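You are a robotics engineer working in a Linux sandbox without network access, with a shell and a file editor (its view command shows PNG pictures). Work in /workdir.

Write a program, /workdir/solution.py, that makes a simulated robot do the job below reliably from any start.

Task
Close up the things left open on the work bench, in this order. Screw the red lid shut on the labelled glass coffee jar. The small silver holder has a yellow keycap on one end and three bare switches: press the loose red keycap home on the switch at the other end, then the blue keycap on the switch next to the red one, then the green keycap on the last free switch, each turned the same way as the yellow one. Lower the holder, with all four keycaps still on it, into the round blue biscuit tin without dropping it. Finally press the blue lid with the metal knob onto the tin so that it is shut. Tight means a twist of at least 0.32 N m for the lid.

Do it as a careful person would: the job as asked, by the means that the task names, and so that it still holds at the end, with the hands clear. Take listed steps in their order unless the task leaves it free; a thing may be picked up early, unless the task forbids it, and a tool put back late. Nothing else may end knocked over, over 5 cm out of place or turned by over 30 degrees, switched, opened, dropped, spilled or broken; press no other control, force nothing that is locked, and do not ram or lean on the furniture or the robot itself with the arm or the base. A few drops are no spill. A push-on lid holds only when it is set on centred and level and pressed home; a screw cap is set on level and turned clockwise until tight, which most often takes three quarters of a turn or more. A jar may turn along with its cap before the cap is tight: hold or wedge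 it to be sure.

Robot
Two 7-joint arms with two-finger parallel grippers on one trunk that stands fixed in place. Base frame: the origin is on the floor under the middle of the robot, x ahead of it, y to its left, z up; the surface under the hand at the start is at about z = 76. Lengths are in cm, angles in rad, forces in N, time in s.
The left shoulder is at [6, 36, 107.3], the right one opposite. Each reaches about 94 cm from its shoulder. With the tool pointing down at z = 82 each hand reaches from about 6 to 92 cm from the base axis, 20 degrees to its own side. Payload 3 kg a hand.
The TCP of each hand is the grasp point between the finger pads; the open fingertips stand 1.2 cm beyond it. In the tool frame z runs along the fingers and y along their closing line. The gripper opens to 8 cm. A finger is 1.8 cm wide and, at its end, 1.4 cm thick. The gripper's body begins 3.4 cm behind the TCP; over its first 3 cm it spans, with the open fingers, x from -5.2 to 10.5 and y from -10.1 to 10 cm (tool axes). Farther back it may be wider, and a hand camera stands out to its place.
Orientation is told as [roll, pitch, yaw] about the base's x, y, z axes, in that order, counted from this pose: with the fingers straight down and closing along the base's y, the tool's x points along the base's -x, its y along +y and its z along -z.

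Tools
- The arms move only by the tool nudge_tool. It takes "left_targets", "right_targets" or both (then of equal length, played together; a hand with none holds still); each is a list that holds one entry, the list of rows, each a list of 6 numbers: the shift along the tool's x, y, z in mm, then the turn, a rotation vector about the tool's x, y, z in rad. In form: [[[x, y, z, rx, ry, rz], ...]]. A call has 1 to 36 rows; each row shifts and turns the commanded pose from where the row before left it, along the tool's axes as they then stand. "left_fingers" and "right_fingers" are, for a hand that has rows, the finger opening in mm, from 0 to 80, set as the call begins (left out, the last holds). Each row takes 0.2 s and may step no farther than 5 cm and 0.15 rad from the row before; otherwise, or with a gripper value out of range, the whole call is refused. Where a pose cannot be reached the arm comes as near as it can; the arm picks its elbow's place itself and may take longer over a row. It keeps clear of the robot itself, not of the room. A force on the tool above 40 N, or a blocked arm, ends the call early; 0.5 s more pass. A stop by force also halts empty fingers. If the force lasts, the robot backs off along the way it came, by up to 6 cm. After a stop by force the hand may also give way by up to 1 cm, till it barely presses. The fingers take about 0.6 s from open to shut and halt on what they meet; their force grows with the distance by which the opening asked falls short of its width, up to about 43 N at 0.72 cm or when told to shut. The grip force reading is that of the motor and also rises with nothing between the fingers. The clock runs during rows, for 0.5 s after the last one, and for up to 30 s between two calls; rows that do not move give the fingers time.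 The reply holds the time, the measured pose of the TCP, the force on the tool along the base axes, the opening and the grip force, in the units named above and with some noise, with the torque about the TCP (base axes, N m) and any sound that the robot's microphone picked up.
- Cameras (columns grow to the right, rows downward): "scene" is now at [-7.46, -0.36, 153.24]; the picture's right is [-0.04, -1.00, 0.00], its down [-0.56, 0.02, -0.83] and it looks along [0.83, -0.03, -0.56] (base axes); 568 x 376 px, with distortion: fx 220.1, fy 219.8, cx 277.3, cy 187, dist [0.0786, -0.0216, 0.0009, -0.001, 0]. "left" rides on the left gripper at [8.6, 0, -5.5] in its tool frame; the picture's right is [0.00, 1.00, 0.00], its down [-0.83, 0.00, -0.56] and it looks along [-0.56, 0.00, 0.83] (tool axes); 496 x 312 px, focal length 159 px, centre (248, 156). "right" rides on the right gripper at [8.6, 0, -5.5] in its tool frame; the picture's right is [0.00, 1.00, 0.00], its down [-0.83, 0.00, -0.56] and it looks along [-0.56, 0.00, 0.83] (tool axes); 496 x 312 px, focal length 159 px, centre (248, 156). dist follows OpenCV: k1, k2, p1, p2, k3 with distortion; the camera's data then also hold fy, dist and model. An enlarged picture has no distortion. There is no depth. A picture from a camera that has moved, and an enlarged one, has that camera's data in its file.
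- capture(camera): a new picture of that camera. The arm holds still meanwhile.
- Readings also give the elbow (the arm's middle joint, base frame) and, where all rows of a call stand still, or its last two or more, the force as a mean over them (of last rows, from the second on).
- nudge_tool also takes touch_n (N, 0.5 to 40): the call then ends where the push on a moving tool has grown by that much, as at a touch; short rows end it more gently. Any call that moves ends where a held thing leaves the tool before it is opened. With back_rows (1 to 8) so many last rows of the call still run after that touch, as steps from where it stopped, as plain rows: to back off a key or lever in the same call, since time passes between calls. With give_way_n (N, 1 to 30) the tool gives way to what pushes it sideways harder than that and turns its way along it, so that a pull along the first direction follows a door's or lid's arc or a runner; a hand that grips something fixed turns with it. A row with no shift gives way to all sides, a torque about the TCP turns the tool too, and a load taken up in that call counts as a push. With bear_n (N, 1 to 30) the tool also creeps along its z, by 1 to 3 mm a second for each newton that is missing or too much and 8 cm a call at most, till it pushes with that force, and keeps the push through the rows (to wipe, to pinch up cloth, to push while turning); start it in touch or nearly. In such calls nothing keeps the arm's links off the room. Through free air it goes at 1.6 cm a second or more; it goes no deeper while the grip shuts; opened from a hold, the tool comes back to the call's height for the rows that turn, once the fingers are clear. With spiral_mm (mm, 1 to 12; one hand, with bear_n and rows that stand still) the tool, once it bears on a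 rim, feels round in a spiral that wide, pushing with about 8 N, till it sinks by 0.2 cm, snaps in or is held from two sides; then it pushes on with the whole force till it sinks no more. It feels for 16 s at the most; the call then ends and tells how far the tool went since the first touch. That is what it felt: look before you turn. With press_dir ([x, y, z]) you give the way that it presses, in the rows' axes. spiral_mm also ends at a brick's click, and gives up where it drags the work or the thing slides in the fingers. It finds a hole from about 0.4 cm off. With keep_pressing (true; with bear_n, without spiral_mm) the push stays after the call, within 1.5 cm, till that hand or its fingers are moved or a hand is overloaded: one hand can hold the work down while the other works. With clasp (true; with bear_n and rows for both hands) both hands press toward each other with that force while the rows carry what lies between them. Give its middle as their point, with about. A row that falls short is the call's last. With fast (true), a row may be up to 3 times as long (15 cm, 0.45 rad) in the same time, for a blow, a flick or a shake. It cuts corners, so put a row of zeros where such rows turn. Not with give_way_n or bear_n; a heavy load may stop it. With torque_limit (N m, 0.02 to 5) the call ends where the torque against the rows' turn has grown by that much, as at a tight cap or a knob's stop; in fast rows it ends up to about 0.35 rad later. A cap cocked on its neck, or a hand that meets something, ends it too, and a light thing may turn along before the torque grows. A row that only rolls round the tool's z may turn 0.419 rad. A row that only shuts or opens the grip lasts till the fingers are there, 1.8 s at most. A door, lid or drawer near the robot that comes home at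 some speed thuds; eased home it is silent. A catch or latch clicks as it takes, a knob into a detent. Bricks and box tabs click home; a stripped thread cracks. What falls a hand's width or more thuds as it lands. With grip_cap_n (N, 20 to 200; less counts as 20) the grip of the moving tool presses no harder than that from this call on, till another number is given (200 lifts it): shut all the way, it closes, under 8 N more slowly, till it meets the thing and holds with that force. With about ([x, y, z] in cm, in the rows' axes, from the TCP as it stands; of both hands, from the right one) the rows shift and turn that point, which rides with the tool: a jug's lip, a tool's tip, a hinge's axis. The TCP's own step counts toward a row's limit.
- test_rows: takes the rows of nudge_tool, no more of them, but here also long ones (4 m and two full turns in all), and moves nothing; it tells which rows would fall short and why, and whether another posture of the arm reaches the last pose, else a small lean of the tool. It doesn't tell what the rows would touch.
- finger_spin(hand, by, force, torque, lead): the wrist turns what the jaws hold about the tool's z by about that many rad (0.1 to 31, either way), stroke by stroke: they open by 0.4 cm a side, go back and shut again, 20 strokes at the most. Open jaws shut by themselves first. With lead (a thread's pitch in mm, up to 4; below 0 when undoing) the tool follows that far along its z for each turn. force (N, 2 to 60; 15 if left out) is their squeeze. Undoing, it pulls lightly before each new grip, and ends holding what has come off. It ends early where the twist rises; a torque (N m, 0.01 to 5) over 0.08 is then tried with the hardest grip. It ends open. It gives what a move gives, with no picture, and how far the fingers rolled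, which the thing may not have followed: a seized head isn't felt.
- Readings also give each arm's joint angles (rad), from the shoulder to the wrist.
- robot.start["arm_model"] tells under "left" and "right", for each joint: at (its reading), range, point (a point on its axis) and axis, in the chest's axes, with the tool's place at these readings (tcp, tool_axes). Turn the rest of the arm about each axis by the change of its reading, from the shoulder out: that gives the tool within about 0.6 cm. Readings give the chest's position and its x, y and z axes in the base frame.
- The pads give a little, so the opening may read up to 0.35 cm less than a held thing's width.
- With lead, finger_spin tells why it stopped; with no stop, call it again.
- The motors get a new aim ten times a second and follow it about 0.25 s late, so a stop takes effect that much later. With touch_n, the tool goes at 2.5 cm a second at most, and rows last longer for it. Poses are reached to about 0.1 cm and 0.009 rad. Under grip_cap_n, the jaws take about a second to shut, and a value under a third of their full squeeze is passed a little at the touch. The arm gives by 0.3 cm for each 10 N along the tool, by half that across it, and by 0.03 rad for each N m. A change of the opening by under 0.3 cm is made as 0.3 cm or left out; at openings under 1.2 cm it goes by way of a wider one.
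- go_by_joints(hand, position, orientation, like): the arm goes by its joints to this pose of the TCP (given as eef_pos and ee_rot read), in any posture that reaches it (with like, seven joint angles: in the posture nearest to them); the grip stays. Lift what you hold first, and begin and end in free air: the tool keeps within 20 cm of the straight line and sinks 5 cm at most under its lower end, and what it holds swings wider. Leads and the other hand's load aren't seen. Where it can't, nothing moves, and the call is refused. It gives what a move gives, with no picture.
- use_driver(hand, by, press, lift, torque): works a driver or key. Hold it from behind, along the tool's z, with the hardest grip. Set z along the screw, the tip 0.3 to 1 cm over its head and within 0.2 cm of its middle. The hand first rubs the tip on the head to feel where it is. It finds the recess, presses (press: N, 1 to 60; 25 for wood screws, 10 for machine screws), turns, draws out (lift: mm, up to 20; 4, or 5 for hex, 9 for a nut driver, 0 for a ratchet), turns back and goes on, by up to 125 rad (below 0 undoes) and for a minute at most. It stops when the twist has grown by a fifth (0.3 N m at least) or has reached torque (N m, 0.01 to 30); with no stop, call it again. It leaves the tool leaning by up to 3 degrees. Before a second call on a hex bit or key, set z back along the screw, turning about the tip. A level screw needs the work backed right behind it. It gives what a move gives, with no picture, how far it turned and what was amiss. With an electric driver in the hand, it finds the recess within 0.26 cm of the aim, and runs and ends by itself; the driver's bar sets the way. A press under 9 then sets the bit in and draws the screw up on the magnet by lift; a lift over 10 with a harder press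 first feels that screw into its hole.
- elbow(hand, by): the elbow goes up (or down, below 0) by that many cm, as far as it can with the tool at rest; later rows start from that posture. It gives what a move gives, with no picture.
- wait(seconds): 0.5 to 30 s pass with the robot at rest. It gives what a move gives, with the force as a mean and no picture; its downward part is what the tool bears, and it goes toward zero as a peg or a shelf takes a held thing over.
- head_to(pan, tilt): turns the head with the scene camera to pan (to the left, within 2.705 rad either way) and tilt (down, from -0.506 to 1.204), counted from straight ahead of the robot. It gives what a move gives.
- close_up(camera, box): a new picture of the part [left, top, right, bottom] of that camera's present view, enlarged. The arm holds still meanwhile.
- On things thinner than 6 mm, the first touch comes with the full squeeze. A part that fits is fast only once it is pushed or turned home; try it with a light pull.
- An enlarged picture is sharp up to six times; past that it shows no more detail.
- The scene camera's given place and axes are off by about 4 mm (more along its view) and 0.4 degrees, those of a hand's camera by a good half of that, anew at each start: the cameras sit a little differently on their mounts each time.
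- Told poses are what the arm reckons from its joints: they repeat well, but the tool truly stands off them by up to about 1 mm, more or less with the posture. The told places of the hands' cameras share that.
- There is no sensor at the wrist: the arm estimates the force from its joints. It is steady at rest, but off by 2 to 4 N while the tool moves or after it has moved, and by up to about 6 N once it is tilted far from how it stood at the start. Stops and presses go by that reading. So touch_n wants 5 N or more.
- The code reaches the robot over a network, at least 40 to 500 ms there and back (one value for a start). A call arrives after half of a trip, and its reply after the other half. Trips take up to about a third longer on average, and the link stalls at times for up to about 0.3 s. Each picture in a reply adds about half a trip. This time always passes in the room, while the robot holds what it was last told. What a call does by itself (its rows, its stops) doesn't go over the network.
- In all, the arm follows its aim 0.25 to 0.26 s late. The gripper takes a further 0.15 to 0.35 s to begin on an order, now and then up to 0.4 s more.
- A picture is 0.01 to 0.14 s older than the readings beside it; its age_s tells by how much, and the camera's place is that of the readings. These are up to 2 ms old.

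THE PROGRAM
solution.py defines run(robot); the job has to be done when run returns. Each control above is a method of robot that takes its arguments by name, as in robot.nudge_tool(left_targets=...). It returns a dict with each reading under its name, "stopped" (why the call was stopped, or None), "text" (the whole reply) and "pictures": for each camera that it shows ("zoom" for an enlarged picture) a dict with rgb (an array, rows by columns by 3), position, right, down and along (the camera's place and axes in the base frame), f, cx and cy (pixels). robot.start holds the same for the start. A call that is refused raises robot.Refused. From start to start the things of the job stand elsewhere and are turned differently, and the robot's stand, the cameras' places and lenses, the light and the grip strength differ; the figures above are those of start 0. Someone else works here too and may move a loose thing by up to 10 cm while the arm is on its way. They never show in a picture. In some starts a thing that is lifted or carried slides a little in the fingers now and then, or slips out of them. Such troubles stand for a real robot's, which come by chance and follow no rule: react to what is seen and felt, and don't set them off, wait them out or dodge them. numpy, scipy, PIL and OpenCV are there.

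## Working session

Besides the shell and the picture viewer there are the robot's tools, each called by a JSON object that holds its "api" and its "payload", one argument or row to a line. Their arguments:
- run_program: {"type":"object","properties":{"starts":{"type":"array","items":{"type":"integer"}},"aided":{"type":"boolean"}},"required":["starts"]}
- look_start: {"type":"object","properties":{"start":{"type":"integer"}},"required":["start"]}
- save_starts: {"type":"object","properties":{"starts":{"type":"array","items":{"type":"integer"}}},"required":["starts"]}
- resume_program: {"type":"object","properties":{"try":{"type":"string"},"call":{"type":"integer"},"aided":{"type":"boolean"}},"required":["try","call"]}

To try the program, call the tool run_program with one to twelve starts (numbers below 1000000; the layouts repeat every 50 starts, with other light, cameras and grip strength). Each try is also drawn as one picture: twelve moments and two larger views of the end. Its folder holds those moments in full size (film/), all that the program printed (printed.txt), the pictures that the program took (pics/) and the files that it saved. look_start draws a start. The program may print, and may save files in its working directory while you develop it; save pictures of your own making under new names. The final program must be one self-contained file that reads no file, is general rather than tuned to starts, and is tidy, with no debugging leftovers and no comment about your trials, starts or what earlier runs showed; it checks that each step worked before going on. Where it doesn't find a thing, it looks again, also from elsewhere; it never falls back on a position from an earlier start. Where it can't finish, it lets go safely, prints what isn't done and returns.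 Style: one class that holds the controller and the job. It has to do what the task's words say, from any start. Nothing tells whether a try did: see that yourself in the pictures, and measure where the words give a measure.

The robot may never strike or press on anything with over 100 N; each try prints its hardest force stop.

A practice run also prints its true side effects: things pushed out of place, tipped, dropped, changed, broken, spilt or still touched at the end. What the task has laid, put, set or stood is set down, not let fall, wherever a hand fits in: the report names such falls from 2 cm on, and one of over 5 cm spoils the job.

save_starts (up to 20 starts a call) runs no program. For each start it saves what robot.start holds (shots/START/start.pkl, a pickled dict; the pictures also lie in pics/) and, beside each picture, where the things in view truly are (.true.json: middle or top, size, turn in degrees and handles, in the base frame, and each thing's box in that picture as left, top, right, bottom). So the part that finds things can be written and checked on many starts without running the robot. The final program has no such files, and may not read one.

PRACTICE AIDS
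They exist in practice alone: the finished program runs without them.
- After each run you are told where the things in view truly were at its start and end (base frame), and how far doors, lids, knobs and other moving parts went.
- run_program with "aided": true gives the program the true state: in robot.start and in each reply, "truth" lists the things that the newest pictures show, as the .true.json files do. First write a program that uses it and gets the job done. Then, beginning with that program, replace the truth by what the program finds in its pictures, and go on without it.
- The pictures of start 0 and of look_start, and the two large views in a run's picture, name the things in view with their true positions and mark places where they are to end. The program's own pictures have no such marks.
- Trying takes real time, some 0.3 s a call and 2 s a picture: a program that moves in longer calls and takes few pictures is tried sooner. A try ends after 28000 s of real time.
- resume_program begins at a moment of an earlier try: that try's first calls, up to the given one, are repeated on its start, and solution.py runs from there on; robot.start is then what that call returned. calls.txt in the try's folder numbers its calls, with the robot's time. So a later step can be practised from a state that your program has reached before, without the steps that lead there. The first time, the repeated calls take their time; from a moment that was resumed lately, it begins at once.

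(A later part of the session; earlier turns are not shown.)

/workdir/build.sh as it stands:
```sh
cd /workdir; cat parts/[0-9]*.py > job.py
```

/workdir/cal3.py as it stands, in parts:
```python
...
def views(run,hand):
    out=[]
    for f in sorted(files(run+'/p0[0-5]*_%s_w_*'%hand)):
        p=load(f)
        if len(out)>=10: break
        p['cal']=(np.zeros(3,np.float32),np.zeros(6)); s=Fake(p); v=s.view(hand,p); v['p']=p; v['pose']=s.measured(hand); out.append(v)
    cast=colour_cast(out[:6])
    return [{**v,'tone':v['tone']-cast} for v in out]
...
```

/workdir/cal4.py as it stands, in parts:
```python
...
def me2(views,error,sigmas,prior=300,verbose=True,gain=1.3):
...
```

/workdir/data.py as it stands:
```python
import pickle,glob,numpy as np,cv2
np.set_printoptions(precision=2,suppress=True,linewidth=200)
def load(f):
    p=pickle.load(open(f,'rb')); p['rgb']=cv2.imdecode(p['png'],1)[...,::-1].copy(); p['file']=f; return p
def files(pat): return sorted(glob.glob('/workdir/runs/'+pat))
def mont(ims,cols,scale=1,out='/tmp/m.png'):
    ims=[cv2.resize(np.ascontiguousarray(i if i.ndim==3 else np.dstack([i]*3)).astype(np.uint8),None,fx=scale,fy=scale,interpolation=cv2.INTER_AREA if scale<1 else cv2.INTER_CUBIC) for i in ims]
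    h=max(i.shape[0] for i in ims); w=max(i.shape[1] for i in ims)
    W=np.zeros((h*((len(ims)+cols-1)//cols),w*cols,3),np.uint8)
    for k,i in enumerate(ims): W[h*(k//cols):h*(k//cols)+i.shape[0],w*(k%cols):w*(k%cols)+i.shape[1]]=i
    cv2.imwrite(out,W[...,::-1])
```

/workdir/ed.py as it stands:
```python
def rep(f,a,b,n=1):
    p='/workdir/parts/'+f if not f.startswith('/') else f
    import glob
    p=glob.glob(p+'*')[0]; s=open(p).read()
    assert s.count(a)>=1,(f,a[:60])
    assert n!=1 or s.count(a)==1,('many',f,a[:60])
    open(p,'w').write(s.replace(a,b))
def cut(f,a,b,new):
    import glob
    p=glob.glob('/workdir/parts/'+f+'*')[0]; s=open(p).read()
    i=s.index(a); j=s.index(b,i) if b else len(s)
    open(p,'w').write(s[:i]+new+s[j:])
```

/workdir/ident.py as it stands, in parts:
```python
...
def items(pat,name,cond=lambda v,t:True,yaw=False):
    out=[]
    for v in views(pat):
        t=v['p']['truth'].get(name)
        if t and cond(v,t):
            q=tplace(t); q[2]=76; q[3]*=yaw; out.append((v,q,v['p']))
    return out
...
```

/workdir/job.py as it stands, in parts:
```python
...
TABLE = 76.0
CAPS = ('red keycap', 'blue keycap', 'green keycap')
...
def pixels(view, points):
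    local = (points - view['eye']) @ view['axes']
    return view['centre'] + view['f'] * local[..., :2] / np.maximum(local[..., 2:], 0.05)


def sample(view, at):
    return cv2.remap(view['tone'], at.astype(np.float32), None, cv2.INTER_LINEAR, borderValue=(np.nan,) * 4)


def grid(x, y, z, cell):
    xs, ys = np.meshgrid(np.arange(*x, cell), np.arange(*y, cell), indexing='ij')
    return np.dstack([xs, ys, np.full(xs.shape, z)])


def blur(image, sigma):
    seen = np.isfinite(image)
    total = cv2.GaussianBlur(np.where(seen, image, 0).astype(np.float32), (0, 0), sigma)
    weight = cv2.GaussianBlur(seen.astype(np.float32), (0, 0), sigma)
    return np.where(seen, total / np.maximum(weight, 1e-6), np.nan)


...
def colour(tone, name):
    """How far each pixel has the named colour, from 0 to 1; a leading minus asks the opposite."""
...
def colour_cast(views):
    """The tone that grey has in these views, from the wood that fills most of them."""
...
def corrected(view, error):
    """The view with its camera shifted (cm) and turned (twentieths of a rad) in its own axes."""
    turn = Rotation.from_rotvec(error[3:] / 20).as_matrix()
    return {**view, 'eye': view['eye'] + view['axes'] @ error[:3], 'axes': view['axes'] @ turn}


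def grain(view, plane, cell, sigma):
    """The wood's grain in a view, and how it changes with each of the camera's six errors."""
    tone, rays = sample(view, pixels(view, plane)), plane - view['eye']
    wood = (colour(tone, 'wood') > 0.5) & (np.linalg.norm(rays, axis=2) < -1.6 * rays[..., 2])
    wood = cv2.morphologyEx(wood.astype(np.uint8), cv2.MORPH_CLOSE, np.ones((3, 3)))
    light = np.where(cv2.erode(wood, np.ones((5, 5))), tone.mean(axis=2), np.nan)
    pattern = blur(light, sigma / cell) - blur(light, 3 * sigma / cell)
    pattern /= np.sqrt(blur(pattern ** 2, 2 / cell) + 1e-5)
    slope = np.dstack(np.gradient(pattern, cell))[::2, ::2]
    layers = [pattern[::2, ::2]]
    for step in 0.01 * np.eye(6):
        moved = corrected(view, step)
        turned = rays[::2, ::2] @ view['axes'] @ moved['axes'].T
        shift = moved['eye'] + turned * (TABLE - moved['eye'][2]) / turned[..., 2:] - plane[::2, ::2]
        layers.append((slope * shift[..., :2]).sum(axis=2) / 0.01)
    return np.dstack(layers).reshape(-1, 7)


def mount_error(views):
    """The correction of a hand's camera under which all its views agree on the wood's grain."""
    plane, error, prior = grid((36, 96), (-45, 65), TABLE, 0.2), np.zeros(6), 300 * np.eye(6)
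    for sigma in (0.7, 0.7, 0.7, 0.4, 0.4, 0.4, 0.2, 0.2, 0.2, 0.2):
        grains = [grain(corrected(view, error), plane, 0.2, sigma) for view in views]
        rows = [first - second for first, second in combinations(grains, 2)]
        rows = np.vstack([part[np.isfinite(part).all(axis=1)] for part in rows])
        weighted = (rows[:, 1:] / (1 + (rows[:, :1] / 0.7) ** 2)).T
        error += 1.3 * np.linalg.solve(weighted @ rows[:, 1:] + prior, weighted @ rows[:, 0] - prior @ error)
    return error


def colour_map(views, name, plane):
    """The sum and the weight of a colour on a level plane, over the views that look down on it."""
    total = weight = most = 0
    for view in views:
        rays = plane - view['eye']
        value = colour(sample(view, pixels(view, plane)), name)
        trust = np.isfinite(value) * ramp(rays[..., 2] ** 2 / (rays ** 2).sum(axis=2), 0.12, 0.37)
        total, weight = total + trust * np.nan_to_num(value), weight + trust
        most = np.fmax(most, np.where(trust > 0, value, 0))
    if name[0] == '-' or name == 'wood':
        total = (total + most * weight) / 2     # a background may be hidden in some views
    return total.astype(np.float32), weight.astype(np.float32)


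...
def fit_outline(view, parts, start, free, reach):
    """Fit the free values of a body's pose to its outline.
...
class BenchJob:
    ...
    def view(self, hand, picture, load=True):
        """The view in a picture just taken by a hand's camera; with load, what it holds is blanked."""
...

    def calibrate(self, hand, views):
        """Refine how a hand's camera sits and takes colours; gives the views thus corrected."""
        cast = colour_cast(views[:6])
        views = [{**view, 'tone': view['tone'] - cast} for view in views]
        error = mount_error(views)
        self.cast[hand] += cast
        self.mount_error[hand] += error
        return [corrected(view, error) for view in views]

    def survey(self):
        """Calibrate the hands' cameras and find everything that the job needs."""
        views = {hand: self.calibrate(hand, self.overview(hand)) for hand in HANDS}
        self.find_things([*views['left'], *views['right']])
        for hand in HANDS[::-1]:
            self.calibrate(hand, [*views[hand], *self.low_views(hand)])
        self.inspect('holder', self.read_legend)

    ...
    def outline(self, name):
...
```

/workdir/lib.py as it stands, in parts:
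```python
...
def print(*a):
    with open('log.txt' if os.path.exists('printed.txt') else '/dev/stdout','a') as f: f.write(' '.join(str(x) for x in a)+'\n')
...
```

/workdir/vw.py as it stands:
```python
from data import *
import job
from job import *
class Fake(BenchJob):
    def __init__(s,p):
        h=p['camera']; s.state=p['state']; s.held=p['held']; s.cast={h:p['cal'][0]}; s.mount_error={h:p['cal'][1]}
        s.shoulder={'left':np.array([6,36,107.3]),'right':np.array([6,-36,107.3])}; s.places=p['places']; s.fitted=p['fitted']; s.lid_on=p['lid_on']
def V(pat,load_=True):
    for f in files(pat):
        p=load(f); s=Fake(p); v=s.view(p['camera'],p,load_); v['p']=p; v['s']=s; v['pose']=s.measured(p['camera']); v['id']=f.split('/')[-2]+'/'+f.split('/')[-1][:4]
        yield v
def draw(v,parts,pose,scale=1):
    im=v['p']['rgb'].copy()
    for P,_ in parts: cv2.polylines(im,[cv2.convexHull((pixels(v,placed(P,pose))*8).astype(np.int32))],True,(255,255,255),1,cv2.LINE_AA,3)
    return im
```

```bash
cd /workdir; cat > cal5.py <<'E'
from cal4 import *
import os
runs=[d.split('/')[-1] for d in files('039*')+files('040*')+files('037*')[:6]]
out={}
for run in runs[int(sys.argv[1])::2]:
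    for hand in HANDS:
        W=views(run,hand)
        if len(W)<10: print(run,hand,len(W)); continue
        last=load(sorted(files(run+'/p*_%s_z_*'%hand))[-1])['cal'][1] if files(run+'/p*_%s_z_*'%hand) else np.full(6,np.nan)
        e1=me2(W,np.zeros(6),(0.7,0.7,0.4,0.4)+(0.2,)*6,verbose=False,gain=1.6)
        e2=me2(W,e1,(0.2,)*14,verbose=False,gain=1.6)
        out[run,hand]=(last,e1,e2); print(run[4:],hand[0],last,e1,e2,flush=True)
pickle.dump(out,open('/tmp/cal5_%s.pkl'%sys.argv[1],'wb'))
E
time (python3 cal5.py 0 > /tmp/a0 & python3 cal5.py 1 > /tmp/a3; wait); cat /tmp/a0 /tmp/a3 | sed 's/  */ /g'
```

```text
start110 l [-0.1 -0.04 0.12 0.03 -0. 0.02] [-0.1 -0.03 0.14 0.04 -0. 0.02] [-0.1 -0.03 0.14 0.04 -0. 0.02]
start110 r [0.2 0.04 0.1 0.02 0.02 0.04] [0.2 0.03 0.1 0.02 0.02 0.04] [0.2 0.04 0.13 0.03 0.01 0.05]
start163 l [-0.1 0.03 -0.05 0.05 0.08 0.02] [-0.1 0.04 -0.01 0.06 0.08 0.02] [-0.1 0.05 -0.01 0.07 0.08 0.02]
start163 r [-0.03 0.11 0.32 0.07 0.08 -0.03] [-0.03 0.11 0.34 0.08 0.08 -0.03] [-0.03 0.12 0.37 0.09 0.08 -0.02]
start270 l [0.02 0.08 0.01 0.03 0.03 0.06] [0.02 0.07 0.01 0.03 0.03 0.05] [0.02 0.07 0.01 0.03 0.03 0.05]
start270 r [-0.01 0.04 0.01 0.07 0.01 0.09] [-0.01 0.03 -0. 0.07 0.01 0.08] [-0.01 0.03 -0.01 0.07 0.01 0.08]
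start52 l [ 0.36 0.1 0.43 -0. 0.02 -0.03] [ 0.36 0.11 0.49 0.01 0.02 -0.03] [ 0.36 0.15 0.57 0.05 0.02 -0.04]
start52 r [ 0.05 -0.28 -0.26 0.05 -0.09 0.05] [ 0.05 -0.27 -0.24 0.06 -0.09 0.05] [ 0.05 -0.29 -0.28 0.04 -0.08 0.05]
start60 l [ 0.15 0.04 -0.36 -0. -0.01 0.01] [ 0.15 0.04 -0.35 -0. -0. 0.01] [ 0.15 0.04 -0.35 -0. -0. 0.01]
start60 r [-0.02 0.06 -0.31 0.05 0.02 0.06] [-0.02 0.03 -0.37 0.03 0.03 0.04] [-0.03 0.02 -0.4 0.02 0.03 0.03]
start77703 l [-0.07 -0.13 0.29 -0.12 0.02 0.07] [-0.07 -0.12 0.31 -0.11 0.02 0.07] [-0.07 -0.12 0.31 -0.11 0.02 0.07]
start77703 r [0.01 0.17 0.21 0.01 0.01 0.03] [0.01 0.16 0.19 0.01 0.01 0.03] [0.01 0.16 0.19 0.01 0.01 0.03]
start50 l [-0.1 0.04 0.01 -0.03 -0.07 0.02] [-0.1 0.07 0.07 -0. -0.07 0.01] [-0.09 0.07 0.08 0. -0.07 0.01]
start50 r [ 0.14 -0.16 -0.2 0.01 0.05 -0.05] [ 0.13 -0.16 -0.2 0.01 0.05 -0.05] [ 0.13 -0.18 -0.28 -0.01 0.06 -0.05]
start55 l [-0.02 -0.04 -0.25 -0.16 0. 0.04] [-0.02 -0.05 -0.3 -0.17 -0. 0.04] [-0.03 -0.05 -0.31 -0.18 0. 0.03]
start55 r [-0.11 0.19 -0.03 -0.04 0. 0.05] [-0.11 0.19 0. -0.04 0. 0.05] [-0.11 0.19 -0. -0.04 0. 0.05]
start58 l [ 0.01 -0.2 -0.19 -0.08 0.02 -0.03] [ 0.01 -0.18 -0.13 -0.06 0.02 -0.03] [ 0. -0.2 -0.18 -0.08 0.02 -0.03]
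start58 r [-0.19 -0.23 -0.05 -0.04 0.03 0. ] [-0.19 -0.21 -0.01 -0.03 0.02 0.01] [-0.2 -0.24 -0.13 -0.07 0.03 0. ]
start12 l [ 0.09 -0.1 -0.24 -0.01 0.06 -0.05] [ 0.09 -0.1 -0.24 -0.01 0.06 -0.05] [ 0.09 -0.11 -0.26 -0.02 0.06 -0.05]
start12 r [ 0.09 0.17 -0.35 0.07 -0.02 -0. ] [ 0.08 0.14 -0.44 0.04 -0.01 -0.01] [ 0.07 0.06 -0.68 -0.04 -0. -0.03]
start16 l [-0.07 0.03 -0.35 -0.08 0.04 0.05] [-0.07 0.04 -0.32 -0.07 0.04 0.05] [-0.07 0.04 -0.33 -0.07 0.04 0.05]
start16 r [-0.06 0.16 0.23 0.01 -0.05 0.06] [-0.06 0.16 0.28 0.02 -0.05 0.07] [-0.06 0.17 0.32 0.04 -0.06 0.07]
start19 l [-0.07 -0.05 -0.14 0.03 -0.03 -0.03] [-0.06 -0.04 -0.12 0.03 -0.03 -0.03] [-0.06 -0.04 -0.12 0.03 -0.03 -0.03]
start19 r [-0.27 -0.09 0.41 0.06 -0.1 0.03] [-0.26 -0.09 0.42 0.07 -0.1 0.03] [-0.26 -0.09 0.42 0.07 -0.1 0.03]
start115 l [-0.01 0.17 0.3 -0.02 0.01 0.02] [-0.01 0.16 0.31 -0.02 0.01 0.02] [ 0. 0.18 0.34 -0.01 0.01 0.02]
start115 r [-0.12 0.49 -0.25 -0.04 0.08 0.13] [-0.12 0.49 -0.23 -0.04 0.08 0.13] [-0.12 0.49 -0.21 -0.04 0.08 0.14]
start20016 l [-0.02 -0. 0.12 -0.01 -0.01 0.01] [-0.02 -0.01 0.1 -0.01 -0.01 0.01] [-0.02 -0.01 0.09 -0.02 -0.01 0.01]
start20016 r [-0.19 0.18 -0.34 0.03 -0.12 0.1 ] [-0.19 0.18 -0.33 0.03 -0.11 0.1 ] [-0.2 0.16 -0.41 0.01 -0.11 0.09]
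start5011 l [-0.07 -0.06 -0.21 0.07 -0.02 -0.13] [-0.07 -0.06 -0.17 0.08 -0.02 -0.14] [-0.07 -0.06 -0.19 0.07 -0.02 -0.13]
start5011 r [ 0.16 0.23 0.02 0.13 -0.03 0.04] [ 0.16 0.2 -0.02 0.11 -0.02 0.04] [ 0.16 0.23 0.06 0.15 -0.03 0.05]
start53 l [-0.04 0.07 0.25 -0.02 -0.04 -0.05] [-0.04 0.06 0.25 -0.03 -0.04 -0.05] [-0.04 0.06 0.25 -0.03 -0.04 -0.05]
start53 r [-0.04 -0.04 -0.01 -0.08 0.01 0.04] [-0.04 -0.02 0.06 -0.05 0. 0.05] [-0.03 0. 0.11 -0.03 -0. 0.06]
start61 l [ 0.16 0.19 -0.3 0.1 0.06 0.03] [ 0.15 0.16 -0.31 0.09 0.06 0.03] [ 0.15 0.16 -0.32 0.09 0.06 0.03]
start61 r [ 0.19 -0.09 -0.21 0.01 -0.06 0.09] [ 0.19 -0.09 -0.2 0.01 -0.06 0.09] [ 0.19 -0.1 -0.22 0. -0.06 0.09]
start900025 l [-0.05 -0.17 -0.09 -0.04 0.06 -0.03] [-0.05 -0.16 -0.07 -0.03 0.06 -0.04] [-0.05 -0.16 -0.07 -0.03 0.06 -0.04]
start900025 r [-0. 0.04 -0.2 0.1 -0.01 0.05] [ 0.01 0.01 -0.26 0.08 -0.01 0.04] [ 0. -0.03 -0.34 0.04 -0. 0.02]
start54 l [-0.26 -0.32 0.08 0.04 0.03 -0.01] [-0.25 -0.3 0.12 0.06 0.03 -0.02] [-0.26 -0.32 0.09 0.05 0.03 -0.01]
start54 r [-0.13 0.29 0.05 0.12 -0.06 0.07] [-0.13 0.26 -0.02 0.09 -0.06 0.06] [-0.12 0.32 0.15 0.15 -0.07 0.08]
start56 l [-0.08 0.04 -0.04 0.05 0.02 -0.06] [-0.08 0.04 -0.04 0.05 0.02 -0.06] [-0.09 0.03 -0.06 0.04 0.02 -0.06]
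start56 r [ 0.05 0.33 0.37 0.13 -0.06 0.05] [ 0.04 0.3 0.3 0.1 -0.05 0.05] [ 0.05 0.33 0.38 0.13 -0.06 0.05]
start59 l [ 0.03 0.01 -0.51 -0.26 0.05 0.04] [ 0.04 0.19 0.1 -0.05 0.06 0. ] [ 0.05 0.23 0.18 -0.01 0.05 -0. ]
start59 r [nan nan nan nan nan nan] [ 0.24 -0.1 -0.42 -0. -0.01 0.1 ] [ 0.24 -0.11 -0.43 -0.01 -0.01 0.1 ]
start13 l [ 0.3 -0.18 -0.12 -0.04 -0.02 0.12] [ 0.3 -0.18 -0.1 -0.03 -0.02 0.12] [ 0.3 -0.18 -0.11 -0.03 -0.02 0.12]
start13 r [-0. -0.01 -0.47 0.05 -0. 0.08] [-0. -0.01 -0.47 0.04 -0. 0.08] [-0.01 -0.02 -0.5 0.04 0. 0.08]
start18 l [-0.09 0.01 -0.1 -0.08 0.02 0.01] [-0.09 0.02 -0.02 -0.06 0.02 0. ] [-0.09 0.02 -0.02 -0.06 0.02 0. ]
start18 r [ 0.14 0.23 0.14 -0.09 -0.03 -0.02] [ 0.14 0.23 0.13 -0.1 -0.03 -0.02] [ 0.14 0.23 0.15 -0.09 -0.03 -0.02]
start20 l [ 0.1 -0.22 0.31 -0.06 0.01 -0.05] [ 0.1 -0.19 0.4 -0.04 0.01 -0.05] [ 0.1 -0.19 0.41 -0.03 0.01 -0.05]
start20 r [ 0.25 -0.09 -0.08 -0.04 -0.15 0.13] [ 0.24 -0.09 -0.08 -0.04 -0.15 0.13] [ 0.24 -0.1 -0.1 -0.05 -0.15 0.13]
real	3m34.593s
user	7m2.141s
sys	0m2.122s
```

```bash
cd /workdir; cat > cal6.py <<'E'
from vw import *
import sys
C={}
for i in (0,1): C.update(pickle.load(open('/tmp/cal5_%d.pkl'%i,'rb')))
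R=[]
for (run,hand),cals in list(C.items())[int(sys.argv[1])::2]:
    if np.isnan(cals[0][0]): continue
    res=[]
    fs=[]
    for n in ('redlid','holder','redkeycap','bluekeycap','bluelid','jar','greenkeycap'): fs+=[f for f in files(run+'/p*_%s_z_%s.pkl'%(hand,n)) if int(f.split('/')[-1][1:4])>50][:1]
    for f in fs:
        p=load(f); name=p['tag']; t=p['truth'].get(name)
        if not t or t['tilt']>2: continue
        row=[]
        for cal in cals:
            p['cal']=(p['cal'][0],cal); s=Fake(p); v=s.view(hand,p)
            pl=np.r_[t['centre'][:2],p['places'][name][2],np.radians(t['yaw']),0,0]
            q,pose=fit_outline(v,s.outline(name),pl,(0,1,3) if name in CAPS+('holder',) else (0,1),.5)
            q,pose=fit_outline(v,s.outline(name),pose,(0,1,3) if name in CAPS+('holder',) else (0,1),.25)
            row+=[q,np.linalg.norm(pose[:2]-t['centre'][:2])]
        res.append(row)
    if res:
        m=np.mean(res,0); R.append(m)
        if np.ptp(m[::2])>.04: print(run[4:],hand[0],len(res),m)
print('mean',np.mean(R,0))
E
time (python3 cal6.py 0 > /tmp/a0 & python3 cal6.py 1 > /tmp/a3; wait); cat /tmp/a0 /tmp/a3 | sed 's/  */ /g'
```

```text
start52 l 6 [0.84 0.08 0.89 0.08 0.89 0.09]
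start59 l 3 [0.44 0.15 0.89 0.13 0.9 0.12]
mean [0.88 0.11 0.9 0.11 0.91 0.11]
start60 r 2 [0.81 0.03 0.86 0.03 0.86 0.02]
start50 r 2 [0.82 0.14 0.83 0.13 0.88 0.1 ]
start58 r 2 [0.85 0.07 0.86 0.09 0.76 0.07]
start12 r 3 [0.83 0.08 0.81 0.08 0.67 0.13]
start16 r 3 [0.7 0.08 0.73 0.07 0.77 0.06]
start20016 r 3 [0.67 0.06 0.67 0.06 0.73 0.06]
start5011 r 3 [0.89 0.05 0.91 0.05 0.85 0.05]
start53 r 3 [0.89 0.06 0.88 0.06 0.74 0.05]
start900025 r 2 [0.66 0.05 0.72 0.04 0.8 0.06]
start54 r 2 [0.56 0.04 0.64 0.03 0.53 0.05]
start56 r 4 [0.91 0.03 0.95 0.03 0.91 0.03]
mean [0.83 0.07 0.84 0.07 0.82 0.07]
real	0m8.959s
user	0m14.742s
sys	0m0.251s
```

```bash
cd /workdir; cat > cal7.py <<'E'
from cal4 import *
C={}
for i in (0,1): C.update(pickle.load(open('/tmp/cal5_%d.pkl'%i,'rb')))
R=[]
for (run,hand),cals in list(C.items())[int(sys.argv[1])::2][::1]:
    W=views(run,hand); row=[]
    for sig,pr in (((0.7,0.7,0.4,0.4)+(0.2,)*6,300),((0.7,0.7,0.4,0.4)+(0.2,)*6,3000),((0.7,0.7,0.4,0.4)+(0.2,)*6,10000),((0.7,0.7,0.4,0.4),3000)):
        e=me2(W[:6],np.zeros(6),sig,prior=pr,verbose=False,gain=1.6)
        row.append(e-cals[1])
    row.append(-cals[1])
    R.append(row)
R=np.array(R)
print(np.sqrt((R**2).mean(0))); print(abs(R).max(0))
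print([round(views(run,hand)[7]['pose'][2]-76) for run,hand in list(C)[int(sys.argv[1])::2]])
E
time (python3 cal7.py 0 > /tmp/a0 & python3 cal7.py 1 > /tmp/a3; wait); cat /tmp/a0 /tmp/a3 | sed 's/  */ /g'
```

```text
[[0.02 0.05 0.22 0.06 0.01 0.01]
 [0.02 0.06 0.16 0.05 0.01 0.01]
 [0.04 0.07 0.19 0.05 0.02 0.01]
 [0.03 0.06 0.17 0.05 0.01 0.01]
 [0.13 0.12 0.23 0.06 0.04 0.05]]
[[0.05 0.17 1.02 0.27 0.02 0.05]
 [0.06 0.24 0.5 0.22 0.02 0.02]
 [0.12 0.19 0.48 0.14 0.06 0.03]
 [0.09 0.2 0.37 0.14 0.03 0.02]
 [0.36 0.3 0.49 0.17 0.08 0.14]]
[6, 6, 6, 6, 6, 6, 6, 6, 6, 6, 6, 6, 6, 6, 6, 6, 6, 6, 6, 6, 6, 6, 6, 6]
[[0.01 0.05 0.15 0.02 0.01 0.01]
 [0.02 0.06 0.17 0.03 0.01 0.01]
 [0.04 0.09 0.2 0.05 0.02 0.02]
 [0.04 0.1 0.2 0.05 0.02 0.02]
 [0.14 0.18 0.26 0.06 0.06 0.07]]
[[0.03 0.13 0.34 0.06 0.02 0.02]
 [0.05 0.16 0.32 0.08 0.03 0.03]
 [0.09 0.21 0.35 0.11 0.04 0.04]
 [0.09 0.23 0.35 0.09 0.04 0.03]
 [0.26 0.49 0.47 0.11 0.15 0.13]]
[6, 6, 6, 6, 6, 6, 6, 6, 6, 6, 6, 6, 6, 6, 6, 6, 6, 6, 6, 6, 6, 6, 6, 6]
real	3m3.251s
user	5m59.666s
sys	0m3.428s
```

```bash
cd /workdir; cat > /tmp/e.py <<'E'
import sys; sys.path.insert(0,'/workdir')
from ed import *
cut('05',"def grain(view","def colour_map",'''def grain(view, plane, cell, sigma):
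    """The wood's grain in a view with its slope, and how each of the camera's six errors shifts it."""
    tone, rays = sample(view, pixels(view, plane)), plane - view['eye']
    wood = (colour(tone, 'wood') > 0.5) & (np.linalg.norm(rays, axis=2) < -1.6 * rays[..., 2])
    wood = cv2.morphologyEx(wood.astype(np.uint8), cv2.MORPH_CLOSE, np.ones((3, 3)))
    light = np.where(cv2.erode(wood, np.ones((5, 5))), tone.mean(axis=2), np.nan)
    pattern = blur(light, sigma / cell) - blur(light, 3 * sigma / cell)
    pattern /= np.sqrt(blur(pattern ** 2, 2 / cell) + 1e-5)
    pattern = np.dstack([pattern, *np.gradient(pattern, cell)])[::2, ::2].reshape(-1, 3)
    rays, shifts = rays[::2, ::2].reshape(-1, 3), []
    for step in 0.01 * np.eye(6):
        moved = corrected(view, step)
        turned = rays @ view['axes'] @ moved['axes'].T
        shift = moved['eye'] + turned * (TABLE - moved['eye'][2]) / turned[:, 2:] - view['eye'] - rays
        shifts.append(shift[:, :2] / 0.01)
    return pattern, np.dstack(shifts)


def mount_error(views):
    """The correction of a hand's camera under which all its views agree on the wood's grain."""
    plane, error, prior = grid((36, 96), (-45, 65), TABLE, 0.2), np.zeros(6), 1500 * np.eye(6)
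    for sigma in (0.7, 0.7, 0.4, 0.4, *[0.2] * 8):
        grains = [grain(corrected(view, error), plane, 0.2, sigma) for view in views]
        rows = []
        for (first, first_shift), (second, second_shift) in combinations(grains, 2):
            both = np.isfinite(first + second).all(axis=1)
            slope, shift = (first + second)[both, 1:, None] / 2, first_shift[both] - second_shift[both]
            rows.append(np.c_[(first - second)[both, 0], (slope * shift).sum(axis=1)])
        rows = np.vstack(rows)
        weighted = (rows[:, 1:] / (1 + (rows[:, :1] / 0.7) ** 2)).T
        error += 1.6 * np.linalg.solve(weighted @ rows[:, 1:] + prior, weighted @ rows[:, 0] - prior @ error)
    return error


''')
cut('60',"    def calibrate","    def survey",'''    def calibrate(self, hand, views):
        """Work out afresh how a hand's camera sits and takes colours; gives the views thus corrected."""
        cast = colour_cast(views[:6])
        views = [corrected({**view, 'tone': view['tone'] - cast}, -self.mount_error[hand]) for view in views]
        self.cast[hand] += cast
        self.mount_error[hand] = mount_error(views)
        return [corrected(view, self.mount_error[hand]) for view in views]

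''')
E
python3 /tmp/e.py; sh build.sh; cat > cal8.py <<'E'
from cal3 import *
C={}
for i in (0,1): C.update(pickle.load(open('/tmp/cal5_%d.pkl'%i,'rb')))
out={}
for (run,hand),cals in list(C.items())[int(sys.argv[1])::2]:
    W=views(run,hand); out[run,hand]=(mount_error(W[:6]),cals[1],mount_error(W))
pickle.dump(out,open('/tmp/cal8_%s.pkl'%sys.argv[1],'wb'))
E
(python3 cal8.py 0 & python3 cal8.py 1; wait); sed -i 's/cal5_/cal8_/; s/>.04/>.12/' cal6.py; (python3 cal6.py 0 > /tmp/a0 & python3 cal6.py 1 > /tmp/a3; wait); cat /tmp/a0 /tmp/a3 | sed 's/  */ /g'
```

```text
start59 l 3 [0.39 0.13 0.89 0.13 0.89 0.13]
start60 r 2 [0.52 0.1 0.86 0.03 0.85 0.03]
start50 r 2 [0.63 0.17 0.83 0.13 0.83 0.13]
start16 r 3 [0.6 0.08 0.73 0.07 0.72 0.07]
start115 r 4 [0.83 0.17 0.97 0.1 0.98 0.11]
mean [0.77 0.1 0.87 0.09 0.87 0.09]
start52 l 6 [0.65 0.1 0.89 0.08 0.89 0.08]
start77703 l 6 [0.77 0.11 0.9 0.1 0.9 0.1 ]
start55 l 6 [0.76 0.19 0.89 0.2 0.89 0.2 ]
start12 l 6 [0.77 0.09 0.93 0.08 0.94 0.08]
start163 r 2 [0.56 0.08 0.85 0.03 0.82 0.04]
start52 r 2 [0.69 0.11 0.84 0.07 0.84 0.07]
start55 r 2 [0.63 0.2 0.85 0.15 0.84 0.15]
start900025 r 2 [0.49 0.12 0.72 0.04 0.72 0.04]
start13 r 2 [0.7 0.08 0.85 0.08 0.84 0.09]
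mean [0.79 0.11 0.87 0.09 0.87 0.09]
```

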